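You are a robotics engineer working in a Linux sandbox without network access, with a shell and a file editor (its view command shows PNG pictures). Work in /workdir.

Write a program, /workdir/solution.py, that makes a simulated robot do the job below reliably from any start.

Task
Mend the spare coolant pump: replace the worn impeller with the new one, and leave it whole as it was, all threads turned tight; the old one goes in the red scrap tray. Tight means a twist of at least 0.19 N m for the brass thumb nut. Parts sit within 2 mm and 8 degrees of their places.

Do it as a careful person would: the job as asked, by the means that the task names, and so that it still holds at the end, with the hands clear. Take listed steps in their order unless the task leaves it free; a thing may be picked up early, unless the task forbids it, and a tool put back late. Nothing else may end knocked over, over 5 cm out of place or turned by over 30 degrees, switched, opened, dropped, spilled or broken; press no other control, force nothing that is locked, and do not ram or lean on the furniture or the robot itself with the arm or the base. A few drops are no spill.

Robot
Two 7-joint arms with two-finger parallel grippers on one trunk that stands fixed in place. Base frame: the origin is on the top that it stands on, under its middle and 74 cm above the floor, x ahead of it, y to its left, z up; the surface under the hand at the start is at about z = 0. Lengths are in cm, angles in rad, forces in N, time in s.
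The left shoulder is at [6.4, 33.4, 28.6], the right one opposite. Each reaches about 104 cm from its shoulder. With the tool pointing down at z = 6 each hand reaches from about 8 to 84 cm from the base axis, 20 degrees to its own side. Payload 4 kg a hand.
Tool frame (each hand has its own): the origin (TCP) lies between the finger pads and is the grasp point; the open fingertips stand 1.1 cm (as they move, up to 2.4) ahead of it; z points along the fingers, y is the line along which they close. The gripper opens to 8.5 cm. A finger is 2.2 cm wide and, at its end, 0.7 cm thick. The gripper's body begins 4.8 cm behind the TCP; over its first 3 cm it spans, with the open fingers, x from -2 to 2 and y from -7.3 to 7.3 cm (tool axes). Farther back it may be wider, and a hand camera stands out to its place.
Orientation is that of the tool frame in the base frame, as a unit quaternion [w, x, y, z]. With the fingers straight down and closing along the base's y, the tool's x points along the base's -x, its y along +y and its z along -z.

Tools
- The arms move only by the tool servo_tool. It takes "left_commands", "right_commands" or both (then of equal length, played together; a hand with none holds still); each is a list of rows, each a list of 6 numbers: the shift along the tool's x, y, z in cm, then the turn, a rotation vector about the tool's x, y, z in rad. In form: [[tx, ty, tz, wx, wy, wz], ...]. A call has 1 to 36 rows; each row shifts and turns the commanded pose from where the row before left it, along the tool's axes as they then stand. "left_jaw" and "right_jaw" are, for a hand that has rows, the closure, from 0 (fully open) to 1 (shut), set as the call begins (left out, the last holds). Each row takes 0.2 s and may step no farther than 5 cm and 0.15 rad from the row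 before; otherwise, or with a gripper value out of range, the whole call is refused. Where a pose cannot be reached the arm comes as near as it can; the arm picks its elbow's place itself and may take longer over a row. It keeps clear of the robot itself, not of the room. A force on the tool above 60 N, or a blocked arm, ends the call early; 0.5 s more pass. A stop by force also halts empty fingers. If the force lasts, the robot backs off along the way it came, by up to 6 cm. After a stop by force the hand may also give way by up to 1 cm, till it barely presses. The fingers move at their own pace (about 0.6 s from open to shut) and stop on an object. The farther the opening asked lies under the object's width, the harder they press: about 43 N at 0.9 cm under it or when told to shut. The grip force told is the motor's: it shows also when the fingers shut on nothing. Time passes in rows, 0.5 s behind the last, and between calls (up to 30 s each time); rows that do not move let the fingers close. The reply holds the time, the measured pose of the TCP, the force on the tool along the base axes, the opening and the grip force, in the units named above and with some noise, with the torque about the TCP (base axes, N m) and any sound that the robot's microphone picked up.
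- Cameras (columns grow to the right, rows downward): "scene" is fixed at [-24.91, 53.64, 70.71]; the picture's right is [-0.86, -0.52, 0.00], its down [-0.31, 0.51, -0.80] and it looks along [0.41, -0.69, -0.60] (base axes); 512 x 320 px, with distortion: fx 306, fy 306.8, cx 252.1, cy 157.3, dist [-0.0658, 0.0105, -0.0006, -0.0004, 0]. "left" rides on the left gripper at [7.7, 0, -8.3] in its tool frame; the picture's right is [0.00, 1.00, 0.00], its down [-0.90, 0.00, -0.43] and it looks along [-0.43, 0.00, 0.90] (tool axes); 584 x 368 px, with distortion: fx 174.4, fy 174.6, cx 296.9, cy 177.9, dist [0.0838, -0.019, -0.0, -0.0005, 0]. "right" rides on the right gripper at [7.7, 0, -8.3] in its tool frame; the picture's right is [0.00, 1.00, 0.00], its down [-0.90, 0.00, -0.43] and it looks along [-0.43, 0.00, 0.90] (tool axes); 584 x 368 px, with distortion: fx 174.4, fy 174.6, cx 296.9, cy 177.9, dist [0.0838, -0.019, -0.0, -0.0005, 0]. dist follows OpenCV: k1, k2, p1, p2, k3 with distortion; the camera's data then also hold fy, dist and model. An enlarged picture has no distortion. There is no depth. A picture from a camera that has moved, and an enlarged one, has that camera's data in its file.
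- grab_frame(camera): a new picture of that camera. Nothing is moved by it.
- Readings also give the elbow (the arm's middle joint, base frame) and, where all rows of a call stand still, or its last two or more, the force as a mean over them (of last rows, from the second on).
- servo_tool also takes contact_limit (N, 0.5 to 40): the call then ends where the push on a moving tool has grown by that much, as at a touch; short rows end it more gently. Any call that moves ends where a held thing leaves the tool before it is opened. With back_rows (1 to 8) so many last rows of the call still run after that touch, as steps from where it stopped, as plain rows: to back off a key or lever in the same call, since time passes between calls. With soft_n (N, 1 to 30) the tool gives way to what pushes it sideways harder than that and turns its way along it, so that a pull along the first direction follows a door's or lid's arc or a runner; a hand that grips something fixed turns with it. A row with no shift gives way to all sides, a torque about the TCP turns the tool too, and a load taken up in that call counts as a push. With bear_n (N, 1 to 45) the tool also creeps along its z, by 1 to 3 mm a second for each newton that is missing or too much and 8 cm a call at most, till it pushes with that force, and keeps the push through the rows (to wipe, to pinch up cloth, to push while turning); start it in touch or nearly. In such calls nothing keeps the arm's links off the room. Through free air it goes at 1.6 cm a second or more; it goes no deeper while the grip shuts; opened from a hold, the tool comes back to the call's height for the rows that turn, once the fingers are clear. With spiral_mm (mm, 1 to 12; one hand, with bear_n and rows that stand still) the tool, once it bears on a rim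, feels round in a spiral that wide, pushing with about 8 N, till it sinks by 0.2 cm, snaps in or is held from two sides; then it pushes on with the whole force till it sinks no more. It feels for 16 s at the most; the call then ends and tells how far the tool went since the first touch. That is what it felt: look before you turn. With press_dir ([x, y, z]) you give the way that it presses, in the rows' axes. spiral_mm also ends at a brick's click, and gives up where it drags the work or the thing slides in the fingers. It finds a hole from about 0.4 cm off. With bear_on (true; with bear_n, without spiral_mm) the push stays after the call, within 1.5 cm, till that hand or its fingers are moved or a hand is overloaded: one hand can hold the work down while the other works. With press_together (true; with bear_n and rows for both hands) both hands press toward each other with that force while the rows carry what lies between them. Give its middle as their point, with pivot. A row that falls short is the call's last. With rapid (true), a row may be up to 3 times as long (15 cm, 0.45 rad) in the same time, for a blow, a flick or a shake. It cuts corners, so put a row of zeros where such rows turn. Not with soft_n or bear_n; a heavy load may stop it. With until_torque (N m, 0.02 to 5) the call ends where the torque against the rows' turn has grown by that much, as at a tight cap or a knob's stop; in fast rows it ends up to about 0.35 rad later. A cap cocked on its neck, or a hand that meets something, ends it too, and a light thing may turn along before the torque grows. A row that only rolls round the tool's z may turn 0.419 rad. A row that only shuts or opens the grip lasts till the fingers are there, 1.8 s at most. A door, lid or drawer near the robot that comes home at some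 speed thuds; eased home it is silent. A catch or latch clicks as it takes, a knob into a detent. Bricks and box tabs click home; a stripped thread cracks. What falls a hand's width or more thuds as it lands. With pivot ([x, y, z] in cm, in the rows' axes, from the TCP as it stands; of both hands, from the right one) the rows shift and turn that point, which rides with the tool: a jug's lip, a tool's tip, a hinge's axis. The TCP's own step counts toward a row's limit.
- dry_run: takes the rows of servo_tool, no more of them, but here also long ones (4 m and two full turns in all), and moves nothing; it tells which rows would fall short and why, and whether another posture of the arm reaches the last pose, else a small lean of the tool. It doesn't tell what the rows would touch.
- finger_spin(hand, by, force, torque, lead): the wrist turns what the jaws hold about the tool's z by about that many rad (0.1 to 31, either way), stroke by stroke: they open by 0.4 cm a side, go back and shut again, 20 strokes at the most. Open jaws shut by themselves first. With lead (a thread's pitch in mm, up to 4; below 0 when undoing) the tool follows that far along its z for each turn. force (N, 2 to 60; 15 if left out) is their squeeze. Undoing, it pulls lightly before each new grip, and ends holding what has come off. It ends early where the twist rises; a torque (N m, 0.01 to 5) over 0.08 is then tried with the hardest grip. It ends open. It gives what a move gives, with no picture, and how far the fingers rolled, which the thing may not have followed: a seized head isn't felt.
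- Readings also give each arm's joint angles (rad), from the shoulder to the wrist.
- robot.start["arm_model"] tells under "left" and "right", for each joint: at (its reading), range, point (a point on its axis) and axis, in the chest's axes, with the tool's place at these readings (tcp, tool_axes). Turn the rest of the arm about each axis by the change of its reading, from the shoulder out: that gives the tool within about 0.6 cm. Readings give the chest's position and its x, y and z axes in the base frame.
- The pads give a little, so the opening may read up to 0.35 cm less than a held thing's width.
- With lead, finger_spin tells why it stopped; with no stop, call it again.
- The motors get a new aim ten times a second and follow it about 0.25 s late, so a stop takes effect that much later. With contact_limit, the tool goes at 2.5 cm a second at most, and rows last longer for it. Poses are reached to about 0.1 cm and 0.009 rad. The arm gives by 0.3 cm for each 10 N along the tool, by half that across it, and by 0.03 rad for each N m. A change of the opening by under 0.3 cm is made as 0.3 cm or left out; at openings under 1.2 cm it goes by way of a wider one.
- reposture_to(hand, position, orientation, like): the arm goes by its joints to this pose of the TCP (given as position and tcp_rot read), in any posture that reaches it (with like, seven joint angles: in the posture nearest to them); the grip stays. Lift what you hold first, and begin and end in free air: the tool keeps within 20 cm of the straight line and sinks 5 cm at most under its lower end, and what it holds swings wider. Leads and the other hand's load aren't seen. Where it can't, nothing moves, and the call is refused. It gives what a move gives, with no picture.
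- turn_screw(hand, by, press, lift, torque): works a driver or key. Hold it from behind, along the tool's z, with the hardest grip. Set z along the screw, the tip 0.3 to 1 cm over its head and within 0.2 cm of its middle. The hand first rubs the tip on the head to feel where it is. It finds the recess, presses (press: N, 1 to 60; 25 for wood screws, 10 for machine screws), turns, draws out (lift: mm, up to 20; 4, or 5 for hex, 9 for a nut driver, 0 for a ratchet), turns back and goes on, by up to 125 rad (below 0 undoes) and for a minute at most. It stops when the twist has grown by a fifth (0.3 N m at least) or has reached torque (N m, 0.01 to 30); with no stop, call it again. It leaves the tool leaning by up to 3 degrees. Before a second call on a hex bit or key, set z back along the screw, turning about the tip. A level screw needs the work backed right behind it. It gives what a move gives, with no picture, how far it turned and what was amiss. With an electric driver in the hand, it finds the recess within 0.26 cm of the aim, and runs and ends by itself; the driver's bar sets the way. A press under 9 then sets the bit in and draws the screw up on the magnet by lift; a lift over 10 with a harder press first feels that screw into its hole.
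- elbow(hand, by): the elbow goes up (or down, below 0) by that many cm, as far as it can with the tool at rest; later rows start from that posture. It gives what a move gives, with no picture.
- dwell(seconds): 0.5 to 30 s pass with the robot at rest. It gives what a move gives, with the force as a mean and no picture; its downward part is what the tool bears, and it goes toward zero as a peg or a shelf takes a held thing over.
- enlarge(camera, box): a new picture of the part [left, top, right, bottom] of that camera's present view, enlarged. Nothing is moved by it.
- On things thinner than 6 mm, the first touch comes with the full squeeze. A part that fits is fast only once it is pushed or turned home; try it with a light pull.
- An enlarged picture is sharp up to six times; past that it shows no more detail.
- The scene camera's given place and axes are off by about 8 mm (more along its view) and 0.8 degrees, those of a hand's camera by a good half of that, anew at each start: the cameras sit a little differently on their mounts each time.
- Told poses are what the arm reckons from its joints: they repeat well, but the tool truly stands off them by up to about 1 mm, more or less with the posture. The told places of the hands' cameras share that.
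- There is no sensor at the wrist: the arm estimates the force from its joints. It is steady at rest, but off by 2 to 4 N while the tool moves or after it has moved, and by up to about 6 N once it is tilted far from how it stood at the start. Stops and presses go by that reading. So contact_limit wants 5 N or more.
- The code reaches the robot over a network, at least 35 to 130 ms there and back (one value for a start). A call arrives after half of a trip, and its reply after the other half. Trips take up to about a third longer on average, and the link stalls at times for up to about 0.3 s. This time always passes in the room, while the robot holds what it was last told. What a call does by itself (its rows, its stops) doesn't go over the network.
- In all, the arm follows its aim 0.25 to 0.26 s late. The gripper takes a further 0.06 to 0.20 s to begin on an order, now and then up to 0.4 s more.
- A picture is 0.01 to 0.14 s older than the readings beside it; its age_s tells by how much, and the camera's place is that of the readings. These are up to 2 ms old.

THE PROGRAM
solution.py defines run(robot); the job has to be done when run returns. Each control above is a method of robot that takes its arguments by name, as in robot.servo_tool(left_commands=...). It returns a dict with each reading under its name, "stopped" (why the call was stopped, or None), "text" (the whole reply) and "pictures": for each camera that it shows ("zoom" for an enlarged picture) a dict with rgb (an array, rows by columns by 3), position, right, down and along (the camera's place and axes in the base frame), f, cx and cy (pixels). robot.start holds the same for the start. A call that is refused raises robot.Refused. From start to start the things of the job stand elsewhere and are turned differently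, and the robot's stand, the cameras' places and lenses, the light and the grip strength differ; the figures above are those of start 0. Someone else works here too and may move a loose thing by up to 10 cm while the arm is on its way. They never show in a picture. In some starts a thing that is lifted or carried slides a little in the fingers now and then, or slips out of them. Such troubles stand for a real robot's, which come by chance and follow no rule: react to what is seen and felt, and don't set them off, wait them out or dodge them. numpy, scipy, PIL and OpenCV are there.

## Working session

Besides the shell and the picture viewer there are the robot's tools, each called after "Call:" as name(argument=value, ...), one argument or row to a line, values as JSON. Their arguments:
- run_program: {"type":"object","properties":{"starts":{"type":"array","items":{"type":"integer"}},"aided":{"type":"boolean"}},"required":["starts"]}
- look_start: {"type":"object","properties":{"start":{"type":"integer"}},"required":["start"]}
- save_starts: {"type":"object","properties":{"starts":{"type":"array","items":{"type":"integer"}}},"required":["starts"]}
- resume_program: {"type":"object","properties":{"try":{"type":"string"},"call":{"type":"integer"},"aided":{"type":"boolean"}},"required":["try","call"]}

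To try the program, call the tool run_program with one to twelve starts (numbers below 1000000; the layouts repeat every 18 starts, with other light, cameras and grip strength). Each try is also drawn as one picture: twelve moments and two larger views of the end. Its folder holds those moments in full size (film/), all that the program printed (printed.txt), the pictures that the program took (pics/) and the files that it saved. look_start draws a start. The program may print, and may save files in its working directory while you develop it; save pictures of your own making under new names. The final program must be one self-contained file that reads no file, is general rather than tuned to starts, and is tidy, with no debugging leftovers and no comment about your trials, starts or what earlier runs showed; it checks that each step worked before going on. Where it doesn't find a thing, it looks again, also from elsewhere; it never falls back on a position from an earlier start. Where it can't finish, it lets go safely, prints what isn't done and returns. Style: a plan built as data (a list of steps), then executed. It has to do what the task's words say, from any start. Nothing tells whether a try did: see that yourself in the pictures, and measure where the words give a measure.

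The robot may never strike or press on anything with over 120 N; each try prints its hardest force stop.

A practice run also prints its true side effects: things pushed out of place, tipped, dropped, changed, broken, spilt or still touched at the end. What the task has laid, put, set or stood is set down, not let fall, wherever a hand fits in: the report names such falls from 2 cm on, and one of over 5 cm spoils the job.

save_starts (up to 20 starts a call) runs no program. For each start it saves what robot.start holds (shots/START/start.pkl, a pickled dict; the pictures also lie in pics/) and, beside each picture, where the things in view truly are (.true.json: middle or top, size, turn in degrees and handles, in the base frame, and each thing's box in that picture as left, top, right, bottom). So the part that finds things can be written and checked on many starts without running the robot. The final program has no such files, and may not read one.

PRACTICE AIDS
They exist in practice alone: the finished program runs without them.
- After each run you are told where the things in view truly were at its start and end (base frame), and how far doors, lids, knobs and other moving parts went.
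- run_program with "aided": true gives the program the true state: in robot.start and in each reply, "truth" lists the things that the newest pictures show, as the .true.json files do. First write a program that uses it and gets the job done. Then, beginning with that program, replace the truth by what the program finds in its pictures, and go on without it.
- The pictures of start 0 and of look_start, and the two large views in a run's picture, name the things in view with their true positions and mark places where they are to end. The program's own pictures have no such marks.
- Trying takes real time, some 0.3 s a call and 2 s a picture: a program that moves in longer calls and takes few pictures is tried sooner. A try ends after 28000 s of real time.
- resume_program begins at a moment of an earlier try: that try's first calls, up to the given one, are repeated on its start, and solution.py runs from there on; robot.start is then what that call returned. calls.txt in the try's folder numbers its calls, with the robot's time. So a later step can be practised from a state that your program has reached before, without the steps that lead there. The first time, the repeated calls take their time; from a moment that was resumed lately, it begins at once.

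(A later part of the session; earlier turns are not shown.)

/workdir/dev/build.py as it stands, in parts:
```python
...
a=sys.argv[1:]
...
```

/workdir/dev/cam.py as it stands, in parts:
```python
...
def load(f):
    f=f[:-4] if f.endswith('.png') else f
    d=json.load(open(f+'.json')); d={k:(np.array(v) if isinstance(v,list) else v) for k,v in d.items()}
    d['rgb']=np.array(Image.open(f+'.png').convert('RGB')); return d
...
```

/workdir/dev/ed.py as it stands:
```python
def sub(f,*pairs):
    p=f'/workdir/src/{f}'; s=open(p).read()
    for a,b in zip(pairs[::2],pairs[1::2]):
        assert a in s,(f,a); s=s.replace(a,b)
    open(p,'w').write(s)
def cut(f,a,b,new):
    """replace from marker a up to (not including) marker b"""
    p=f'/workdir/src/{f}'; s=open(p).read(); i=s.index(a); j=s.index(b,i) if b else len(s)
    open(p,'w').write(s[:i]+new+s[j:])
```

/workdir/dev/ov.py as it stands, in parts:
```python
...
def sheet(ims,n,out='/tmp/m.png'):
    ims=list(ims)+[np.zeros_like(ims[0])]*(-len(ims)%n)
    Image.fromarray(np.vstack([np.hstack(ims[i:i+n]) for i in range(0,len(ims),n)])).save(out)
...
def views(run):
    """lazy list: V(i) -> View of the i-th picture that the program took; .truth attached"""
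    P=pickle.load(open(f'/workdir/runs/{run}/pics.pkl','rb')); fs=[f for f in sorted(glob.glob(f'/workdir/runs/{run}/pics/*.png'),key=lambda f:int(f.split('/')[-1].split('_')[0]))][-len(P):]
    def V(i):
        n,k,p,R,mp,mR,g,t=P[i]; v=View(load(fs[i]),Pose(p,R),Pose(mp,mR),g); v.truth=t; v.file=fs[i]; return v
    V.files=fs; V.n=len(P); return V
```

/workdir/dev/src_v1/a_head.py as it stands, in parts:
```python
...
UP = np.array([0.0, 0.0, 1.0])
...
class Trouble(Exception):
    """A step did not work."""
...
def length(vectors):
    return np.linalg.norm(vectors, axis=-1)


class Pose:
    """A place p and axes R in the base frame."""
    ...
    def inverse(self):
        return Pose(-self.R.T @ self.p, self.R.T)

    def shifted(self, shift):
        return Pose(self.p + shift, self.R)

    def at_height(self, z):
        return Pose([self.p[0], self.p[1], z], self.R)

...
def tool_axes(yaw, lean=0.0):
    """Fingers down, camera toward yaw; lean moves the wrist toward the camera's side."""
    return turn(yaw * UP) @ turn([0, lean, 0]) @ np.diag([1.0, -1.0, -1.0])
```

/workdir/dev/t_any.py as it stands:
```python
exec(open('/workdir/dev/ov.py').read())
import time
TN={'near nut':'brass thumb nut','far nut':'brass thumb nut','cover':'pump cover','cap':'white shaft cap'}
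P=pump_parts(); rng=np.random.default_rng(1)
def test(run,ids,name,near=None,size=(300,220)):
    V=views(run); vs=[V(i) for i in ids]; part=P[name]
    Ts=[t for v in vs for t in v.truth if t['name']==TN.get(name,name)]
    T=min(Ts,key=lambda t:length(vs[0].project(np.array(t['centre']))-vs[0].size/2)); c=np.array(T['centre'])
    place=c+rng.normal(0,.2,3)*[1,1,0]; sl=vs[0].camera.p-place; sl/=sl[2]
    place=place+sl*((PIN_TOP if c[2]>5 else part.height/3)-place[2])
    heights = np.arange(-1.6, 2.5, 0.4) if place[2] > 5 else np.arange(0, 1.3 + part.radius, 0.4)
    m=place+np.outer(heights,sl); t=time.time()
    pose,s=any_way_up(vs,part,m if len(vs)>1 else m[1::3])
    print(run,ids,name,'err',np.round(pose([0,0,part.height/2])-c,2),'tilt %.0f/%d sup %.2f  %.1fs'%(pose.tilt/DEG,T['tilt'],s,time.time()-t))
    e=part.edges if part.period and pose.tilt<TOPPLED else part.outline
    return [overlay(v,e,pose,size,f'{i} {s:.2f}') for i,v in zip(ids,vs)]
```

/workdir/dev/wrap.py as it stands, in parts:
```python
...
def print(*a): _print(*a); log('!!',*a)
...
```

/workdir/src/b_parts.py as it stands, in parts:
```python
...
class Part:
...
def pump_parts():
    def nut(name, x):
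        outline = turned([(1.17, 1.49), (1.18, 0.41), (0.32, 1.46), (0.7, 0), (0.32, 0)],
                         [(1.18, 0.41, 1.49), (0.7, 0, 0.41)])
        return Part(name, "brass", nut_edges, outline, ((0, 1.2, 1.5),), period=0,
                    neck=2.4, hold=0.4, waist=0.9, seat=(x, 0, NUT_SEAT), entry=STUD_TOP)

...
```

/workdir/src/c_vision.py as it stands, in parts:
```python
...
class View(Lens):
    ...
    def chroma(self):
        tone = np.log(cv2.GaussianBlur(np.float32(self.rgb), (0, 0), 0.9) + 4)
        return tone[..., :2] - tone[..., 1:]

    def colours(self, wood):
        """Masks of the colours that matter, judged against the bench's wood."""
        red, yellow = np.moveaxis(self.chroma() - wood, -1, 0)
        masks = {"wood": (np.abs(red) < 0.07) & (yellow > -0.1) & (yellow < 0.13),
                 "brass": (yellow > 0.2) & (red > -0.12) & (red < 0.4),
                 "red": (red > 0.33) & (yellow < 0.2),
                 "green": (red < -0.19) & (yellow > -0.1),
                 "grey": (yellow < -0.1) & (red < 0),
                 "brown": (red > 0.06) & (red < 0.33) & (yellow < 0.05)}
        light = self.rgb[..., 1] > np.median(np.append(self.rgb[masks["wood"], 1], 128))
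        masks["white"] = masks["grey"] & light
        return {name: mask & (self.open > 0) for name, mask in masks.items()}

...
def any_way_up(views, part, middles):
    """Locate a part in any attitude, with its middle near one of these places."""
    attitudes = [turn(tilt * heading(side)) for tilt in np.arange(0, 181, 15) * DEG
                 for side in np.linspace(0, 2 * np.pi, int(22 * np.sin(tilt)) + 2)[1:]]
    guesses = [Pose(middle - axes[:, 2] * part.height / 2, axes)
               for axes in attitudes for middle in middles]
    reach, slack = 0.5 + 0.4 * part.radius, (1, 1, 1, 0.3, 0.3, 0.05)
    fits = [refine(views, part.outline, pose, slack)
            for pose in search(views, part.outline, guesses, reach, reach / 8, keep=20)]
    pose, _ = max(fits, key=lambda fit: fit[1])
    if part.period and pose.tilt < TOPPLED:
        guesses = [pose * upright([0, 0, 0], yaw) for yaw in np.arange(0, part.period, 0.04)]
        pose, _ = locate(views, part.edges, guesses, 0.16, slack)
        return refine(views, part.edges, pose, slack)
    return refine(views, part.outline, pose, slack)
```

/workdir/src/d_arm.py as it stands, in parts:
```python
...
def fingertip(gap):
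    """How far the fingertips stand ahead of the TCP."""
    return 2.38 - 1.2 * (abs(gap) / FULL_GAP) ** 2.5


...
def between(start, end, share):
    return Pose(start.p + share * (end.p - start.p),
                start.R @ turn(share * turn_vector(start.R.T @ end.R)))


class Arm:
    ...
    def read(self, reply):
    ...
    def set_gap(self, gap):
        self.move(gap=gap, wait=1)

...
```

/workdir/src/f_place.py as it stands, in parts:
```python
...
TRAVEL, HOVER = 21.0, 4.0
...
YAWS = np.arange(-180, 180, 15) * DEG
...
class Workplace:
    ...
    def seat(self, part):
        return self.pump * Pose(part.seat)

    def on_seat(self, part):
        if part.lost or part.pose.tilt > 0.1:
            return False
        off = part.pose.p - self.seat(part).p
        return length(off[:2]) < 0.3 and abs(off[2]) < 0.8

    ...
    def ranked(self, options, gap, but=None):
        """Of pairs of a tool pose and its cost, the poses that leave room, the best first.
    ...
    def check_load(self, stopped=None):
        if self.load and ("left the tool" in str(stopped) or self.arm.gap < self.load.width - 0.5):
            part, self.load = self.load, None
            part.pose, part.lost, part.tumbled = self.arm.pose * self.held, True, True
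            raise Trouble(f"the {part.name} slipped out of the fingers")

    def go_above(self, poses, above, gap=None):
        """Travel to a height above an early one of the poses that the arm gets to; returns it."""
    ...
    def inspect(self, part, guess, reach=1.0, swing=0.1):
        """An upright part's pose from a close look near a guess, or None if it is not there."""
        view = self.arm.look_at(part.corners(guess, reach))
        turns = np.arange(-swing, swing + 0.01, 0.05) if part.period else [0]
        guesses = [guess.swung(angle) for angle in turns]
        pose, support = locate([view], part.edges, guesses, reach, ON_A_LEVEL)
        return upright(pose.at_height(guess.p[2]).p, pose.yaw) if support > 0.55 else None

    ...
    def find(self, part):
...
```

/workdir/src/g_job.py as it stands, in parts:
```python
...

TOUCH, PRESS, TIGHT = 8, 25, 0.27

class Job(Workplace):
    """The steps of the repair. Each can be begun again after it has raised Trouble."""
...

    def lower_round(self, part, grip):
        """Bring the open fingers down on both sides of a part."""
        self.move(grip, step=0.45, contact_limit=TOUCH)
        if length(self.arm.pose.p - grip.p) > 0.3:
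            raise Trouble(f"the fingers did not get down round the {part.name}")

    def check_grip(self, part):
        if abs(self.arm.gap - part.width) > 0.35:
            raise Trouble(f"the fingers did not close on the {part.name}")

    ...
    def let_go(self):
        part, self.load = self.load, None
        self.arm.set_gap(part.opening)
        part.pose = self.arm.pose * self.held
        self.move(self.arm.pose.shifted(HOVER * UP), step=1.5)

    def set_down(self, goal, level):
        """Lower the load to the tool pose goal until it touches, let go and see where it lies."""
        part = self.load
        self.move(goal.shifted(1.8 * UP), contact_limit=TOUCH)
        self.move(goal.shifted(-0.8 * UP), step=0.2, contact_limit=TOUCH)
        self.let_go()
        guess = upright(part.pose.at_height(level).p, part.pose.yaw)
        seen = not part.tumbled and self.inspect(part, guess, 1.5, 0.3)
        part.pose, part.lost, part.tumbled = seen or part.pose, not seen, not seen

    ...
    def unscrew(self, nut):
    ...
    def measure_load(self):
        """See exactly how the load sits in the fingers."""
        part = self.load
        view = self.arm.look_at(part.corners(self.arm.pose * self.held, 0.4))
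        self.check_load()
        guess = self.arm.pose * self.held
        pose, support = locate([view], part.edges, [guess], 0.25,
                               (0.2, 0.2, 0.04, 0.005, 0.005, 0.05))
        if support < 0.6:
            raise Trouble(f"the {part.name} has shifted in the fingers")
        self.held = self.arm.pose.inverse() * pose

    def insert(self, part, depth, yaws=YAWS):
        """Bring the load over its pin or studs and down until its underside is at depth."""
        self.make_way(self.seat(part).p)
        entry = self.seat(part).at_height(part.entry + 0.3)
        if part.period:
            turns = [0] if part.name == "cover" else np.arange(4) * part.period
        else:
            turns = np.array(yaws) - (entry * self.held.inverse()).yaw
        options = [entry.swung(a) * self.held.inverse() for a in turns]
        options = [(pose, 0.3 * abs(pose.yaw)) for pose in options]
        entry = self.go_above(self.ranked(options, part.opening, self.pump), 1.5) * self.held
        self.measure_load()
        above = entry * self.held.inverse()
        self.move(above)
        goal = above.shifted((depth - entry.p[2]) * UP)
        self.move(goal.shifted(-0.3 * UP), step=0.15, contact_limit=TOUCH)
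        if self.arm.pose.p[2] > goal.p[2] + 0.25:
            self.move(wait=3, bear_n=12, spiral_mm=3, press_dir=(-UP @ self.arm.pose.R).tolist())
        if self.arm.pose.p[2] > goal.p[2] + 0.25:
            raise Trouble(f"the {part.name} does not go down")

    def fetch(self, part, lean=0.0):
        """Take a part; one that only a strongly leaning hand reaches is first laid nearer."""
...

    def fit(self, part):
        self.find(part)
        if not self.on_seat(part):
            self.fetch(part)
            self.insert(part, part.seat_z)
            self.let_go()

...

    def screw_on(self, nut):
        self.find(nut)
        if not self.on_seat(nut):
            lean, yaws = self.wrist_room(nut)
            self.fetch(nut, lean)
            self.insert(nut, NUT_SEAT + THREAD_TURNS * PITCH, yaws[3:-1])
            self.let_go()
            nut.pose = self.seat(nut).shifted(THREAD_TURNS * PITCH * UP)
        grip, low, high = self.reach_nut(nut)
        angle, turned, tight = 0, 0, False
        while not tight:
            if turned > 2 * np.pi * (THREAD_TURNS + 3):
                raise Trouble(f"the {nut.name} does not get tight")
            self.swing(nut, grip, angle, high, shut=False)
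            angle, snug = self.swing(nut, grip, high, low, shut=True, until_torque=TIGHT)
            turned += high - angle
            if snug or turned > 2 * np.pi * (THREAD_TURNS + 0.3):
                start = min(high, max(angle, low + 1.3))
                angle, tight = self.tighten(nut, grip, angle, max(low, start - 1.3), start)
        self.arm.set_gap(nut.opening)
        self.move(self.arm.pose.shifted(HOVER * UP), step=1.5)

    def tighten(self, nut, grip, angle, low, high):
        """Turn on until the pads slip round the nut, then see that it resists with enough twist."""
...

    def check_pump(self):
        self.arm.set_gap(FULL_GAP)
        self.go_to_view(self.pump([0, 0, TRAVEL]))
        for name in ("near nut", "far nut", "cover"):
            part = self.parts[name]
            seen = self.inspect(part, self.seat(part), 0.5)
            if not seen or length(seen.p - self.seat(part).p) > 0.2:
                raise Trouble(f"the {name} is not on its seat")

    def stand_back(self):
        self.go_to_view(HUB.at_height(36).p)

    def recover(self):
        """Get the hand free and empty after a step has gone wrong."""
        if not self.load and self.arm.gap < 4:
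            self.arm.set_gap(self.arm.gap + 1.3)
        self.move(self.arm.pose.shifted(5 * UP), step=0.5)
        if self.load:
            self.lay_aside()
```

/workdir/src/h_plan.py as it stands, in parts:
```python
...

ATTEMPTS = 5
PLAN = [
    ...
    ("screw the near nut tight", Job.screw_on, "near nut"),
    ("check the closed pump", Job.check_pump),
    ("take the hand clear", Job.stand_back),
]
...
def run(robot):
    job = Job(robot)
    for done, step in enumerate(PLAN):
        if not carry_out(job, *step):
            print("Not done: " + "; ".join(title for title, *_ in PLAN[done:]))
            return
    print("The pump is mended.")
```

View /tmp/m.png

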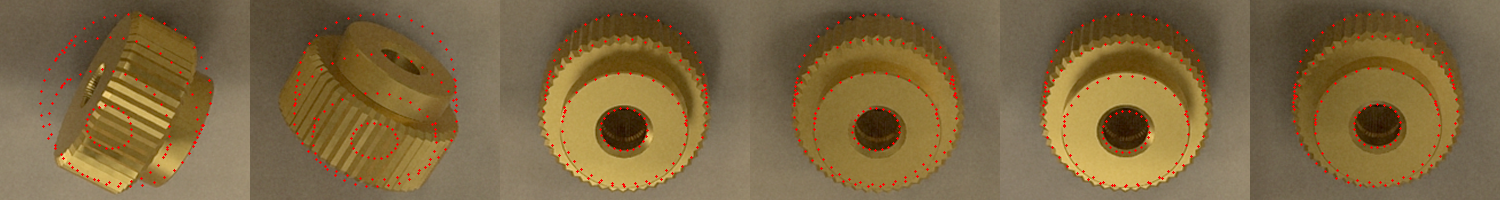

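```bash
cd /workdir && python3 - <<'E'
import sys; sys.path.insert(0,'/workdir/dev')
from ed import *
sub('b_parts.py','(0.7, 0), (0.32, 0)],','(0.9, 0), (0.32, 0.03)],','(0.7, 0, 0.41)','(0.9, 0, 0.41)')
E
cat > /tmp/a.py <<'E'
exec(open('/workdir/dev/t_any.py').read())
ims=[]
for ids in ((5,6),(5,6),(5,6),(4,),(11,12),(17,18),(16,)): ims+=test('030_start4',ids,'far nut',size=(250,200))
V=views('030_start4')
for i,c in ((5,'brass'),(6,'brass'),(12,'brass'),(24,'white'),(34,'white'),(35,'white')):
    v=V(i); w=V(3); wood=np.median(w.chroma()[100:170,230:360].reshape(-1,2),0); m=v.colours(wood)[c]
    im=v.rgb.copy(); im[m]=im[m]//2+np.uint8([0,0,120]); ims.append(cv2.resize(im,(250,200)))
sheet(ims,6)
E
python3 /tmp/a.py
```

```text
030_start4 (5, 6) far nut err [-0.06  0.02  0.01] tilt 91/90 sup 0.84  10.0s
030_start4 (5, 6) far nut err [-0.06  0.02  0.01] tilt 91/90 sup 0.83  8.9s
030_start4 (5, 6) far nut err [-0.06  0.02  0.01] tilt 91/90 sup 0.82  8.0s
030_start4 (4,) far nut err [ 0.04 -0.06  0.48] tilt 93/90 sup 0.69  1.1s
030_start4 (11, 12) far nut err [ 0.04 -0.01  0.04] tilt 176/180 sup 0.80  7.7s
030_start4 (17, 18) far nut err [0.05 0.   0.03] tilt 177/180 sup 0.83  7.1s
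030_start4 (16,) far nut err [-0.32  0.05 -1.17] tilt 12/180 sup 0.80  1.2s
```

View /tmp/m.png

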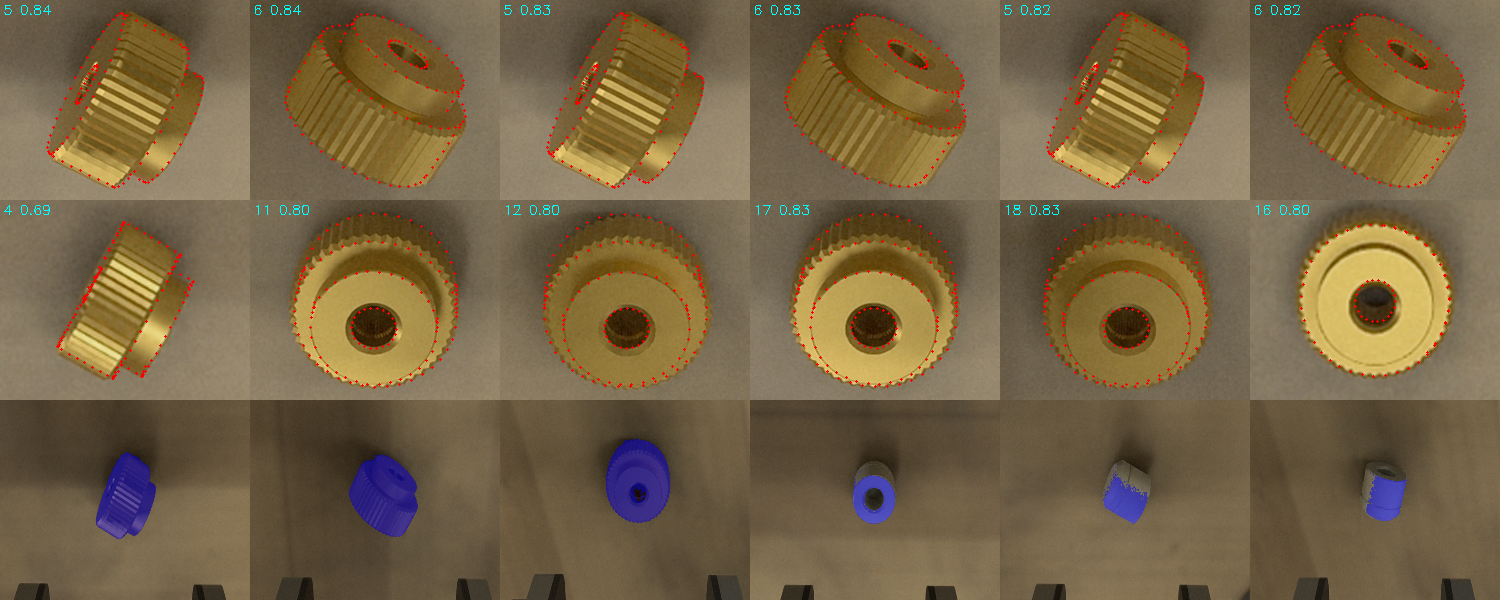

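```bash
cd /workdir && cat > /tmp/e.py <<'E'
import sys; sys.path.insert(0,'/workdir/dev')
from ed import *
sub('c_vision.py','self.rgb[..., 1] > np.median(','self.rgb[..., 1] > 0.8 * np.median(',
'''    pose, _ = max(fits, key=lambda fit: fit[1])
    if part.period and''','''    sunk = [pose([0 * UP, part.height * UP])[:, 2].min() < -0.15 for pose, _ in fits]
    pose, _ = fits[np.argmax([support - 0.15 * low for (_, support), low in zip(fits, sunk)])]
    if part.period and''')
sub('f_place.py','''        return length(off[:2]) < 0.3 and abs(off[2]) < 0.8''','''        return length(off[:2]) < 0.3 and abs(off[2]) < (0.3 if part.period else 0.8)''')
G='g_job.py'
cut(G,'    def lower_round(','    def check_grip(','''    def lower_to(self, goal, step, slack):
        """Go down until a touch; one that comes too early may be noise and is tried once more."""
        for _ in range(2):
            self.move(goal, step=step, contact_limit=TOUCH)
            if length(self.arm.pose.p - goal.p) < slack:
                return True
        return False

    def lower_round(self, part, grip):
        if not self.lower_to(grip, 0.45, 0.3):
            raise Trouble(f"the fingers did not get down round the {part.name}")

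''')
sub(G,'''        self.move(goal.shifted(1.8 * UP), contact_limit=TOUCH)
        self.move(goal.shifted(-0.8 * UP), step=0.2, contact_limit=TOUCH)
''','''        self.lower_to(goal.shifted(-0.8 * UP), 0.22, 1.8)
''','TOUCH, PRESS, TIGHT = 8, 25,','TOUCH, PRESS, TIGHT = 8, 27,',
'''        if support < 0.6:
            raise Trouble(f"the {part.name} has shifted''','''        if support < 0.6 or length(pose.p - guess.p) > 0.18 + 0.05 * self.failures:
            raise Trouble(f"the {part.name} has shifted''',
'part.opening, self.pump), 1.5) * self.held','part.opening, self.pump), 2.5) * self.held',
'''        self.move(goal.shifted(-0.3 * UP), step=0.15, contact_limit=TOUCH)
        if self.arm.pose.p[2] > goal.p[2] + 0.25:
''','''        if not self.lower_to(goal.shifted(-0.3 * UP), 0.15, 0.55):
''')
cut(G,'    def fit(','    def screw_on(','''    def check_seat(self, part, within):
        seen = self.inspect(part, self.seat(part), 0.5)
        if not seen or length(seen.p - self.seat(part).p) > within:
            part.lost = part.tumbled = True
            raise Trouble(f"the {part.name} is not on its seat")
        part.pose = self.seat(part)

    def fit(self, part):
        self.find(part)
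        if not self.on_seat(part):
            self.fetch(part)
            self.insert(part, part.seat[2])
            self.let_go()
            self.check_seat(part, 0.3)

    def press_home(self, part):
        """Push on a part with shut fingertips."""
        self.fit(part)
        top = self.seat(part)((part.height + fingertip(0)) * UP)
        options = [(Pose(top, tool_axes(yaw)), 0.3 * abs(yaw)) for yaw in YAWS]
        touch = self.go_above(self.ranked(options, 0, self.pump), HOVER, 0)
        self.move(touch.shifted(0.8 * UP), wait=2)
        pressed = self.move(touch.shifted(-1.5 * UP), step=0.1, contact_limit=PRESS)
        proud = self.arm.pose.p[2] - top[2]
        self.move(touch.shifted(HOVER * UP))
        self.arm.set_gap(part.opening)
        if not pressed or proud > 0.35:
            raise Trouble(f"the {part.name} is not home")
        self.check_seat(part, 0.25)

''')
sub(G,'''    def screw_on(self, nut):
        self.find(nut)
''','''    def screw_on(self, nut):
        """Start a nut and run it down tight; one that keeps failing on its stud is started anew."""
        self.find(nut)
        if self.failures == 3:
            self.unscrew(nut)
''','''        self.arm.set_gap(nut.opening)
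        self.move(self.arm.pose.shifted(HOVER * UP), step=1.5)
''','''        self.arm.set_gap(nut.opening)
        self.move(self.arm.pose.shifted(HOVER * UP), step=1.5)
        self.check_seat(nut, 0.2)
''')
cut(G,'    def check_pump(','    def stand_back(','')
open('/workdir/src/'+G,'a').write('''
    def give_up(self):
        if self.load:
            self.move(self.arm.pose.at_height(1.5), step=0.4, contact_limit=TOUCH)
            self.let_go()
        self.stand_back()
''')
sub(G,'self.arm.gap < 4:','self.arm.gap < 7:')
sub('h_plan.py','    ("check the closed pump", Job.check_pump),\n','','ATTEMPTS = 5','ATTEMPTS = 7','''            print("Not done''','''            with suppress(Trouble, robot.Refused):
                job.give_up()
            print("Not done''')
E
python3 /tmp/e.py && cat > dev/inject.py <<'E'

def prelude(job):
    """practice only: drop the load at random moments, mostly over the pump"""
    rng=np.random.default_rng(int(np.asarray(job.arm.robot._r.start['pictures']['scene']['rgb'],np.int64).sum())+SALT)
    plain=job.move; left=[DROPS]
    def move(*poses,**o):
        if job.load and len(poses)>3 and left[0] and job.failures==0 and not job.load.tumbled and rng.random()<RATE.get(job.load.name,.4):
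            path=[job.arm.pose,*poses]
            fine=[(k,between(a,b,s)) for k,(a,b) in enumerate(zip(path,path[1:])) for s in np.arange(0,1,1/max(1,length(a.p-b.p)))]
            fine=[f for f in fine if length(((f[1]*job.held).p-job.pump.p)[:2])<7.5]
            if fine:
                k,P=fine[rng.integers(len(fine))]; left[0]-=1
                plain(*poses[:k],P,**o); L=job.arm.pose*job.held
                print('INJECT',job.load.name,np.round(job.pump.inverse()(L.p),1))
                job.arm.move(*poses[k:k+2],gap=job.load.width+1.0); job.arm.set_gap(0); job.check_load()
        return plain(*poses,**o)
    job.move=move
DROPS=3; SALT=0; RATE={'cover':.12}
E
python3 dev/build.py dev dev/inject.py
```

```text
(no output)
```

Call:
run_program(
  starts=[6,16,8,10,14,15,17,12,1,9,3,5],
  aided=true,
)

```text
start 6: the program ran to its end; ended at 0 s after 0 calls; force stops 0; side effects: none; picture: runs/031_start6/film.png
truly, at the start (base frame, cm): new impeller middle [19.4, 39.4, 1.3], turned -81.0 degrees; pump cover middle [8.8, 10.0, 12.7], turned 90.0 degrees; brass thumb nut middle [8.8, 4.2, 12.5], turned 90.0 degrees; brass thumb nut middle [8.8, 15.8, 12.5], turned 90.0 degrees; red scrap tray top [6.4, -15.1, 0.4], turned 101.0 degrees
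truly, at the end (base frame, cm): new impeller middle [19.4, 39.4, 1.3], turned -81.0 degrees; pump cover middle [8.8, 10.0, 12.7], turned 90.0 degrees; brass thumb nut middle [8.8, 4.2, 12.5], turned 90.0 degrees; brass thumb nut middle [8.8, 15.8, 12.5], turned 90.0 degrees; red scrap tray top [6.4, -15.1, 0.4], turned 101.0 degrees
h=D(job.bench,('cells',)),
                         ~~~~~~~~~~~~^^^^^^^^^^^^^^^^^^^^^^^^^^^^^^^^^^^^^^^^^^^^^^^^^^^^^^^^^^^^^^^^^^^^^^^^^^^^^^^^^^^^^^^^^^^^^^^^^^^^^^^^^^^^^^^^^^^^^^^^^^^
        parts={n:dict(pose=enc(p.pose),lost=p.lost,tumbled=p.tumbled) for n,p in job.parts.items()},job=D(job,('arms','arm','other','parts','bench','load','robot','dice')))))
        ^^^^^^^^^^^^^^^^^^^^^^^^^^^^^^^^^^^^^^^^^^^^^^^^^^^^^^^^^^^^^^^^^^^^^^^^^^^^^^^^^^^^^^^^^^^^^^^^^^^^^^^^^^^^^^^^^^^^^^^^^^^^^^^^^^^^^^^^^^^^^^^^^^^^^^^^^^^^^^^^^^^^^
AttributeError: Can't get local object 'prelude.<locals>.move'

start 16: the program ran to its end; ended at 0 s after 0 calls; force stops 0; side effects: none; picture: runs/031_start16/film.png
truly, at the start (base frame, cm): new impeller middle [23.4, 35.9, 1.3], turned 172.0 degrees; pump cover middle [13.8, 15.0, 12.7], turned 90.0 degrees; brass thumb nut middle [13.8, 9.2, 12.5], turned 90.0 degrees; brass thumb nut middle [13.8, 20.8, 12.5], turned 90.0 degrees; red scrap tray top [18.5, -9.6, 0.4], turned 62.0 degrees; red scrap tray middle [18.5, -9.6, 1.5], turned 62.0 degrees
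truly, at the end (base frame, cm): new impeller middle [23.4, 35.9, 1.3], turned 172.0 degrees; pump cover middle [13.8, 15.0, 12.7], turned 90.0 degrees; brass thumb nut middle [13.8, 9.2, 12.5], turned 90.0 degrees; brass thumb nut middle [13.8, 20.8, 12.5], turned 90.0 degrees; red scrap tray top [18.5, -9.6, 0.4], turned 62.0 degrees; red scrap tray middle [18.5, -9.6, 1.5], turned 62.0 degrees
h=D(job.bench,('cells',)),
                         ~~~~~~~~~~~~^^^^^^^^^^^^^^^^^^^^^^^^^^^^^^^^^^^^^^^^^^^^^^^^^^^^^^^^^^^^^^^^^^^^^^^^^^^^^^^^^^^^^^^^^^^^^^^^^^^^^^^^^^^^^^^^^^^^^^^^^^^
        parts={n:dict(pose=enc(p.pose),lost=p.lost,tumbled=p.tumbled) for n,p in job.parts.items()},job=D(job,('arms','arm','other','parts','bench','load','robot','dice')))))
        ^^^^^^^^^^^^^^^^^^^^^^^^^^^^^^^^^^^^^^^^^^^^^^^^^^^^^^^^^^^^^^^^^^^^^^^^^^^^^^^^^^^^^^^^^^^^^^^^^^^^^^^^^^^^^^^^^^^^^^^^^^^^^^^^^^^^^^^^^^^^^^^^^^^^^^^^^^^^^^^^^^^^^
AttributeError: Can't get local object 'prelude.<locals>.move'

start 8: the program ran to its end; ended at 0 s after 0 calls; force stops 0; side effects: none; picture: runs/031_start8/film.png
truly, at the start (base frame, cm): new impeller middle [20.1, -30.5, 1.3], turned 54.0 degrees; pump cover middle [11.2, -10.0, 12.7], turned -90.0 degrees; brass thumb nut middle [11.2, -4.2, 12.5], turned -90.0 degrees; brass thumb nut middle [11.2, -15.8, 12.5], turned -90.0 degrees; red scrap tray top [7.5, 16.4, 0.4], turned -74.0 degrees; leaflet middle [50.1, -21.3, 13.3], turned -88.0 degrees
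truly, at the end (base frame, cm): new impeller middle [20.1, -30.5, 1.3], turned 54.0 degrees; pump cover middle [11.2, -10.0, 12.7], turned -90.0 degrees; brass thumb nut middle [11.2, -4.2, 12.5], turned -90.0 degrees; brass thumb nut middle [11.2, -15.8, 12.5], turned -90.0 degrees; red scrap tray top [7.5, 16.4, 0.4], turned -74.0 degrees; leaflet middle [50.1, -21.3, 13.3], turned -88.0 degrees
h=D(job.bench,('cells',)),
                         ~~~~~~~~~~~~^^^^^^^^^^^^^^^^^^^^^^^^^^^^^^^^^^^^^^^^^^^^^^^^^^^^^^^^^^^^^^^^^^^^^^^^^^^^^^^^^^^^^^^^^^^^^^^^^^^^^^^^^^^^^^^^^^^^^^^^^^^
        parts={n:dict(pose=enc(p.pose),lost=p.lost,tumbled=p.tumbled) for n,p in job.parts.items()},job=D(job,('arms','arm','other','parts','bench','load','robot','dice')))))
        ^^^^^^^^^^^^^^^^^^^^^^^^^^^^^^^^^^^^^^^^^^^^^^^^^^^^^^^^^^^^^^^^^^^^^^^^^^^^^^^^^^^^^^^^^^^^^^^^^^^^^^^^^^^^^^^^^^^^^^^^^^^^^^^^^^^^^^^^^^^^^^^^^^^^^^^^^^^^^^^^^^^^^
AttributeError: Can't get local object 'prelude.<locals>.move'

start 10: the program ran to its end; ended at 0 s after 0 calls; force stops 0; side effects: none; picture: runs/031_start10/film.png
truly, at the start (base frame, cm): new impeller middle [17.7, 32.1, 1.3], turned 112.0 degrees; pump cover middle [13.8, 15.0, 12.7], turned 90.0 degrees; brass thumb nut middle [13.8, 9.2, 12.5], turned 90.0 degrees; red scrap tray top [4.3, -16.3, 0.4], turned 78.0 degrees
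truly, at the end (base frame, cm): new impeller middle [17.7, 32.1, 1.3], turned 112.0 degrees; pump cover middle [13.8, 15.0, 12.7], turned 90.0 degrees; brass thumb nut middle [13.8, 9.2, 12.5], turned 90.0 degrees; red scrap tray top [4.3, -16.3, 0.4], turned 78.0 degrees
h=D(job.bench,('cells',)),
                         ~~~~~~~~~~~~^^^^^^^^^^^^^^^^^^^^^^^^^^^^^^^^^^^^^^^^^^^^^^^^^^^^^^^^^^^^^^^^^^^^^^^^^^^^^^^^^^^^^^^^^^^^^^^^^^^^^^^^^^^^^^^^^^^^^^^^^^^
        parts={n:dict(pose=enc(p.pose),lost=p.lost,tumbled=p.tumbled) for n,p in job.parts.items()},job=D(job,('arms','arm','other','parts','bench','load','robot','dice')))))
        ^^^^^^^^^^^^^^^^^^^^^^^^^^^^^^^^^^^^^^^^^^^^^^^^^^^^^^^^^^^^^^^^^^^^^^^^^^^^^^^^^^^^^^^^^^^^^^^^^^^^^^^^^^^^^^^^^^^^^^^^^^^^^^^^^^^^^^^^^^^^^^^^^^^^^^^^^^^^^^^^^^^^^
AttributeError: Can't get local object 'prelude.<locals>.move'

start 14: the program ran to its end; ended at 0 s after 0 calls; force stops 0; side effects: none; picture: runs/031_start14/film.png
truly, at the start (base frame, cm): new impeller middle [18.2, 22.9, 1.3], turned 50.0 degrees; pump cover middle [13.8, 5.0, 12.7], turned 90.0 degrees; brass thumb nut middle [13.8, -0.8, 12.5], turned 90.0 degrees; red scrap tray top [20.3, -15.5, 0.4], turned 93.0 degrees; red scrap tray middle [20.3, -15.5, 1.5], turned 93.0 degrees
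truly, at the end (base frame, cm): new impeller middle [18.2, 22.9, 1.3], turned 50.0 degrees; pump cover middle [13.8, 5.0, 12.7], turned 90.0 degrees; brass thumb nut middle [13.8, -0.8, 12.5], turned 90.0 degrees; red scrap tray top [20.3, -15.5, 0.4], turned 93.0 degrees; red scrap tray middle [20.3, -15.5, 1.5], turned 93.0 degrees
h=D(job.bench,('cells',)),
                         ~~~~~~~~~~~~^^^^^^^^^^^^^^^^^^^^^^^^^^^^^^^^^^^^^^^^^^^^^^^^^^^^^^^^^^^^^^^^^^^^^^^^^^^^^^^^^^^^^^^^^^^^^^^^^^^^^^^^^^^^^^^^^^^^^^^^^^^
        parts={n:dict(pose=enc(p.pose),lost=p.lost,tumbled=p.tumbled) for n,p in job.parts.items()},job=D(job,('arms','arm','other','parts','bench','load','robot','dice')))))
        ^^^^^^^^^^^^^^^^^^^^^^^^^^^^^^^^^^^^^^^^^^^^^^^^^^^^^^^^^^^^^^^^^^^^^^^^^^^^^^^^^^^^^^^^^^^^^^^^^^^^^^^^^^^^^^^^^^^^^^^^^^^^^^^^^^^^^^^^^^^^^^^^^^^^^^^^^^^^^^^^^^^^^
AttributeError: Can't get local object 'prelude.<locals>.move'

start 15: the program ran to its end; ended at 0 s after 0 calls; force stops 0; side effects: none; picture: runs/031_start15/film.png
truly, at the start (base frame, cm): new impeller middle [22.6, 28.1, 1.3], turned 41.0 degrees; pump cover middle [13.8, 15.0, 12.7], turned 90.0 degrees; brass thumb nut middle [13.8, 9.2, 12.5], turned 90.0 degrees; brass thumb nut middle [13.8, 20.8, 12.5], turned 90.0 degrees; red scrap tray top [17.1, -10.3, 0.4], turned 112.0 degrees
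truly, at the end (base frame, cm): new impeller middle [22.6, 28.1, 1.3], turned 41.0 degrees; pump cover middle [13.8, 15.0, 12.7], turned 90.0 degrees; brass thumb nut middle [13.8, 9.2, 12.5], turned 90.0 degrees; brass thumb nut middle [13.8, 20.8, 12.5], turned 90.0 degrees; red scrap tray top [17.1, -10.3, 0.4], turned 112.0 degrees
h=D(job.bench,('cells',)),
                         ~~~~~~~~~~~~^^^^^^^^^^^^^^^^^^^^^^^^^^^^^^^^^^^^^^^^^^^^^^^^^^^^^^^^^^^^^^^^^^^^^^^^^^^^^^^^^^^^^^^^^^^^^^^^^^^^^^^^^^^^^^^^^^^^^^^^^^^
        parts={n:dict(pose=enc(p.pose),lost=p.lost,tumbled=p.tumbled) for n,p in job.parts.items()},job=D(job,('arms','arm','other','parts','bench','load','robot','dice')))))
        ^^^^^^^^^^^^^^^^^^^^^^^^^^^^^^^^^^^^^^^^^^^^^^^^^^^^^^^^^^^^^^^^^^^^^^^^^^^^^^^^^^^^^^^^^^^^^^^^^^^^^^^^^^^^^^^^^^^^^^^^^^^^^^^^^^^^^^^^^^^^^^^^^^^^^^^^^^^^^^^^^^^^^
AttributeError: Can't get local object 'prelude.<locals>.move'

start 17: the program ran to its end; ended at 0 s after 0 calls; force stops 0; side effects: none; picture: runs/031_start17/film.png
truly, at the start (base frame, cm): new impeller middle [17.5, 19.6, 1.3], turned 158.0 degrees; pump cover middle [13.8, 5.0, 12.7], turned 90.0 degrees; brass thumb nut middle [13.8, -0.8, 12.5], turned 90.0 degrees; brass thumb nut middle [13.8, 10.8, 12.5], turned 90.0 degrees; red scrap tray top [17.8, -18.5, 0.4], turned 72.0 degrees; red scrap tray middle [17.8, -18.5, 1.5], turned 72.0 degrees
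truly, at the end (base frame, cm): new impeller middle [17.5, 19.6, 1.3], turned 158.0 degrees; pump cover middle [13.8, 5.0, 12.7], turned 90.0 degrees; brass thumb nut middle [13.8, -0.8, 12.5], turned 90.0 degrees; brass thumb nut middle [13.8, 10.8, 12.5], turned 90.0 degrees; red scrap tray top [17.8, -18.5, 0.4], turned 72.0 degrees; red scrap tray middle [17.8, -18.5, 1.5], turned 72.0 degrees
h=D(job.bench,('cells',)),
                         ~~~~~~~~~~~~^^^^^^^^^^^^^^^^^^^^^^^^^^^^^^^^^^^^^^^^^^^^^^^^^^^^^^^^^^^^^^^^^^^^^^^^^^^^^^^^^^^^^^^^^^^^^^^^^^^^^^^^^^^^^^^^^^^^^^^^^^^
        parts={n:dict(pose=enc(p.pose),lost=p.lost,tumbled=p.tumbled) for n,p in job.parts.items()},job=D(job,('arms','arm','other','parts','bench','load','robot','dice')))))
        ^^^^^^^^^^^^^^^^^^^^^^^^^^^^^^^^^^^^^^^^^^^^^^^^^^^^^^^^^^^^^^^^^^^^^^^^^^^^^^^^^^^^^^^^^^^^^^^^^^^^^^^^^^^^^^^^^^^^^^^^^^^^^^^^^^^^^^^^^^^^^^^^^^^^^^^^^^^^^^^^^^^^^
AttributeError: Can't get local object 'prelude.<locals>.move'

start 12: the program ran to its end; ended at 0 s after 0 calls; force stops 0; side effects: none; picture: runs/031_start12/film.png
truly, at the start (base frame, cm): new impeller middle [23.4, 55.1, 1.3], turned 110.0 degrees; pump cover middle [13.8, 20.0, 12.7], turned 90.0 degrees; brass thumb nut middle [13.8, 14.2, 12.5], turned 90.0 degrees; red scrap tray top [18.7, -5.3, 0.4], turned 61.0 degrees; red scrap tray middle [18.7, -5.3, 1.5], turned 61.0 degrees
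truly, at the end (base frame, cm): new impeller middle [23.4, 55.1, 1.3], turned 110.0 degrees; pump cover middle [13.8, 20.0, 12.7], turned 90.0 degrees; brass thumb nut middle [13.8, 14.2, 12.5], turned 90.0 degrees; red scrap tray top [18.7, -5.3, 0.4], turned 61.0 degrees; red scrap tray middle [18.7, -5.3, 1.5], turned 61.0 degrees
h=D(job.bench,('cells',)),
                         ~~~~~~~~~~~~^^^^^^^^^^^^^^^^^^^^^^^^^^^^^^^^^^^^^^^^^^^^^^^^^^^^^^^^^^^^^^^^^^^^^^^^^^^^^^^^^^^^^^^^^^^^^^^^^^^^^^^^^^^^^^^^^^^^^^^^^^^
        parts={n:dict(pose=enc(p.pose),lost=p.lost,tumbled=p.tumbled) for n,p in job.parts.items()},job=D(job,('arms','arm','other','parts','bench','load','robot','dice')))))
        ^^^^^^^^^^^^^^^^^^^^^^^^^^^^^^^^^^^^^^^^^^^^^^^^^^^^^^^^^^^^^^^^^^^^^^^^^^^^^^^^^^^^^^^^^^^^^^^^^^^^^^^^^^^^^^^^^^^^^^^^^^^^^^^^^^^^^^^^^^^^^^^^^^^^^^^^^^^^^^^^^^^^^
AttributeError: Can't get local object 'prelude.<locals>.move'

start 1: the program ran to its end; ended at 0 s after 0 calls; force stops 0; side effects: none; picture: runs/031_start1/film.png
truly, at the start (base frame, cm): new impeller middle [2.1, 21.5, 1.3], turned 20.0 degrees; pump cover middle [13.8, 15.0, 12.7], turned 90.0 degrees; brass thumb nut middle [13.8, 9.2, 12.5], turned 90.0 degrees; brass thumb nut middle [13.8, 20.8, 12.5], turned 90.0 degrees; red scrap tray top [11.3, -17.0, 0.4], turned 120.0 degrees; red scrap tray middle [11.3, -17.0, 1.5], turned 120.0 degrees
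truly, at the end (base frame, cm): new impeller middle [2.1, 21.5, 1.3], turned 20.0 degrees; pump cover middle [13.8, 15.0, 12.7], turned 90.0 degrees; brass thumb nut middle [13.8, 9.2, 12.5], turned 90.0 degrees; brass thumb nut middle [13.8, 20.8, 12.5], turned 90.0 degrees; red scrap tray top [11.3, -17.0, 0.4], turned 120.0 degrees; red scrap tray middle [11.3, -17.0, 1.5], turned 120.0 degrees
h=D(job.bench,('cells',)),
                         ~~~~~~~~~~~~^^^^^^^^^^^^^^^^^^^^^^^^^^^^^^^^^^^^^^^^^^^^^^^^^^^^^^^^^^^^^^^^^^^^^^^^^^^^^^^^^^^^^^^^^^^^^^^^^^^^^^^^^^^^^^^^^^^^^^^^^^^
        parts={n:dict(pose=enc(p.pose),lost=p.lost,tumbled=p.tumbled) for n,p in job.parts.items()},job=D(job,('arms','arm','other','parts','bench','load','robot','dice')))))
        ^^^^^^^^^^^^^^^^^^^^^^^^^^^^^^^^^^^^^^^^^^^^^^^^^^^^^^^^^^^^^^^^^^^^^^^^^^^^^^^^^^^^^^^^^^^^^^^^^^^^^^^^^^^^^^^^^^^^^^^^^^^^^^^^^^^^^^^^^^^^^^^^^^^^^^^^^^^^^^^^^^^^^
AttributeError: Can't get local object 'prelude.<locals>.move'

start 9: the program ran to its end; ended at 0 s after 0 calls; force stops 0; side effects: none; picture: runs/031_start9/film.png
truly, at the start (base frame, cm): new impeller middle [7.5, -23.2, 1.3], turned 144.0 degrees; pump cover middle [11.2, -10.0, 12.7], turned -90.0 degrees; brass thumb nut middle [11.2, -4.2, 12.5], turned -90.0 degrees; brass thumb nut middle [11.2, -15.8, 12.5], turned -90.0 degrees; leaflet middle [30.8, -41.3, 13.3], turned -99.0 degrees
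truly, at the end (base frame, cm): new impeller middle [7.5, -23.2, 1.3], turned 144.0 degrees; pump cover middle [11.2, -10.0, 12.7], turned -90.0 degrees; brass thumb nut middle [11.2, -4.2, 12.5], turned -90.0 degrees; brass thumb nut middle [11.2, -15.8, 12.5], turned -90.0 degrees; leaflet middle [30.8, -41.3, 13.3], turned -99.0 degrees
h=D(job.bench,('cells',)),
                         ~~~~~~~~~~~~^^^^^^^^^^^^^^^^^^^^^^^^^^^^^^^^^^^^^^^^^^^^^^^^^^^^^^^^^^^^^^^^^^^^^^^^^^^^^^^^^^^^^^^^^^^^^^^^^^^^^^^^^^^^^^^^^^^^^^^^^^^
        parts={n:dict(pose=enc(p.pose),lost=p.lost,tumbled=p.tumbled) for n,p in job.parts.items()},job=D(job,('arms','arm','other','parts','bench','load','robot','dice')))))
        ^^^^^^^^^^^^^^^^^^^^^^^^^^^^^^^^^^^^^^^^^^^^^^^^^^^^^^^^^^^^^^^^^^^^^^^^^^^^^^^^^^^^^^^^^^^^^^^^^^^^^^^^^^^^^^^^^^^^^^^^^^^^^^^^^^^^^^^^^^^^^^^^^^^^^^^^^^^^^^^^^^^^^
AttributeError: Can't get local object 'prelude.<locals>.move'

start 3: the program ran to its end; ended at 0 s after 0 calls; force stops 0; side effects: none; picture: runs/031_start3/film.png
truly, at the start (base frame, cm): new impeller middle [25.8, -10.8, 1.3], turned 50.0 degrees; pump cover middle [11.2, -10.0, 12.7], turned -90.0 degrees; brass thumb nut middle [11.2, -4.2, 12.5], turned -90.0 degrees; brass thumb nut middle [11.2, -15.8, 12.5], turned -90.0 degrees; red scrap tray top [21.3, 13.5, 0.4], turned -96.0 degrees; leaflet middle [32.9, -43.3, 13.3], turned -88.0 degrees
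truly, at the end (base frame, cm): new impeller middle [25.8, -10.8, 1.3], turned 50.0 degrees; pump cover middle [11.2, -10.0, 12.7], turned -90.0 degrees; brass thumb nut middle [11.2, -4.2, 12.5], turned -90.0 degrees; brass thumb nut middle [11.2, -15.8, 12.5], turned -90.0 degrees; red scrap tray top [21.3, 13.5, 0.4], turned -96.0 degrees; leaflet middle [32.9, -43.3, 13.3], turned -88.0 degrees
h=D(job.bench,('cells',)),
                         ~~~~~~~~~~~~^^^^^^^^^^^^^^^^^^^^^^^^^^^^^^^^^^^^^^^^^^^^^^^^^^^^^^^^^^^^^^^^^^^^^^^^^^^^^^^^^^^^^^^^^^^^^^^^^^^^^^^^^^^^^^^^^^^^^^^^^^^
        parts={n:dict(pose=enc(p.pose),lost=p.lost,tumbled=p.tumbled) for n,p in job.parts.items()},job=D(job,('arms','arm','other','parts','bench','load','robot','dice')))))
        ^^^^^^^^^^^^^^^^^^^^^^^^^^^^^^^^^^^^^^^^^^^^^^^^^^^^^^^^^^^^^^^^^^^^^^^^^^^^^^^^^^^^^^^^^^^^^^^^^^^^^^^^^^^^^^^^^^^^^^^^^^^^^^^^^^^^^^^^^^^^^^^^^^^^^^^^^^^^^^^^^^^^^
AttributeError: Can't get local object 'prelude.<locals>.move'

start 5: the program ran to its end; ended at 0 s after 0 calls; force stops 0; side effects: none; picture: runs/031_start5/film.png
truly, at the start (base frame, cm): new impeller middle [18.1, -29.4, 1.3], turned -167.0 degrees; pump cover middle [11.2, -10.0, 12.7], turned -90.0 degrees; brass thumb nut middle [11.2, -4.2, 12.5], turned -90.0 degrees; brass thumb nut middle [11.2, -15.8, 12.5], turned -90.0 degrees; red scrap tray top [6.9, 17.8, 0.4], turned -95.0 degrees; leaflet middle [42.7, -35.4, 13.3], turned -72.0 degrees
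truly, at the end (base frame, cm): new impeller middle [18.1, -29.4, 1.3], turned -167.0 degrees; pump cover middle [11.2, -10.0, 12.7], turned -90.0 degrees; brass thumb nut middle [11.2, -4.2, 12.5], turned -90.0 degrees; brass thumb nut middle [11.2, -15.8, 12.5], turned -90.0 degrees; red scrap tray top [6.9, 17.8, 0.4], turned -95.0 degrees; leaflet middle [42.7, -35.4, 13.3], turned -72.0 degrees
h=D(job.bench,('cells',)),
                         ~~~~~~~~~~~~^^^^^^^^^^^^^^^^^^^^^^^^^^^^^^^^^^^^^^^^^^^^^^^^^^^^^^^^^^^^^^^^^^^^^^^^^^^^^^^^^^^^^^^^^^^^^^^^^^^^^^^^^^^^^^^^^^^^^^^^^^^
        parts={n:dict(pose=enc(p.pose),lost=p.lost,tumbled=p.tumbled) for n,p in job.parts.items()},job=D(job,('arms','arm','other','parts','bench','load','robot','dice')))))
        ^^^^^^^^^^^^^^^^^^^^^^^^^^^^^^^^^^^^^^^^^^^^^^^^^^^^^^^^^^^^^^^^^^^^^^^^^^^^^^^^^^^^^^^^^^^^^^^^^^^^^^^^^^^^^^^^^^^^^^^^^^^^^^^^^^^^^^^^^^^^^^^^^^^^^^^^^^^^^^^^^^^^^
AttributeError: Can't get local object 'prelude.<locals>.move'
```

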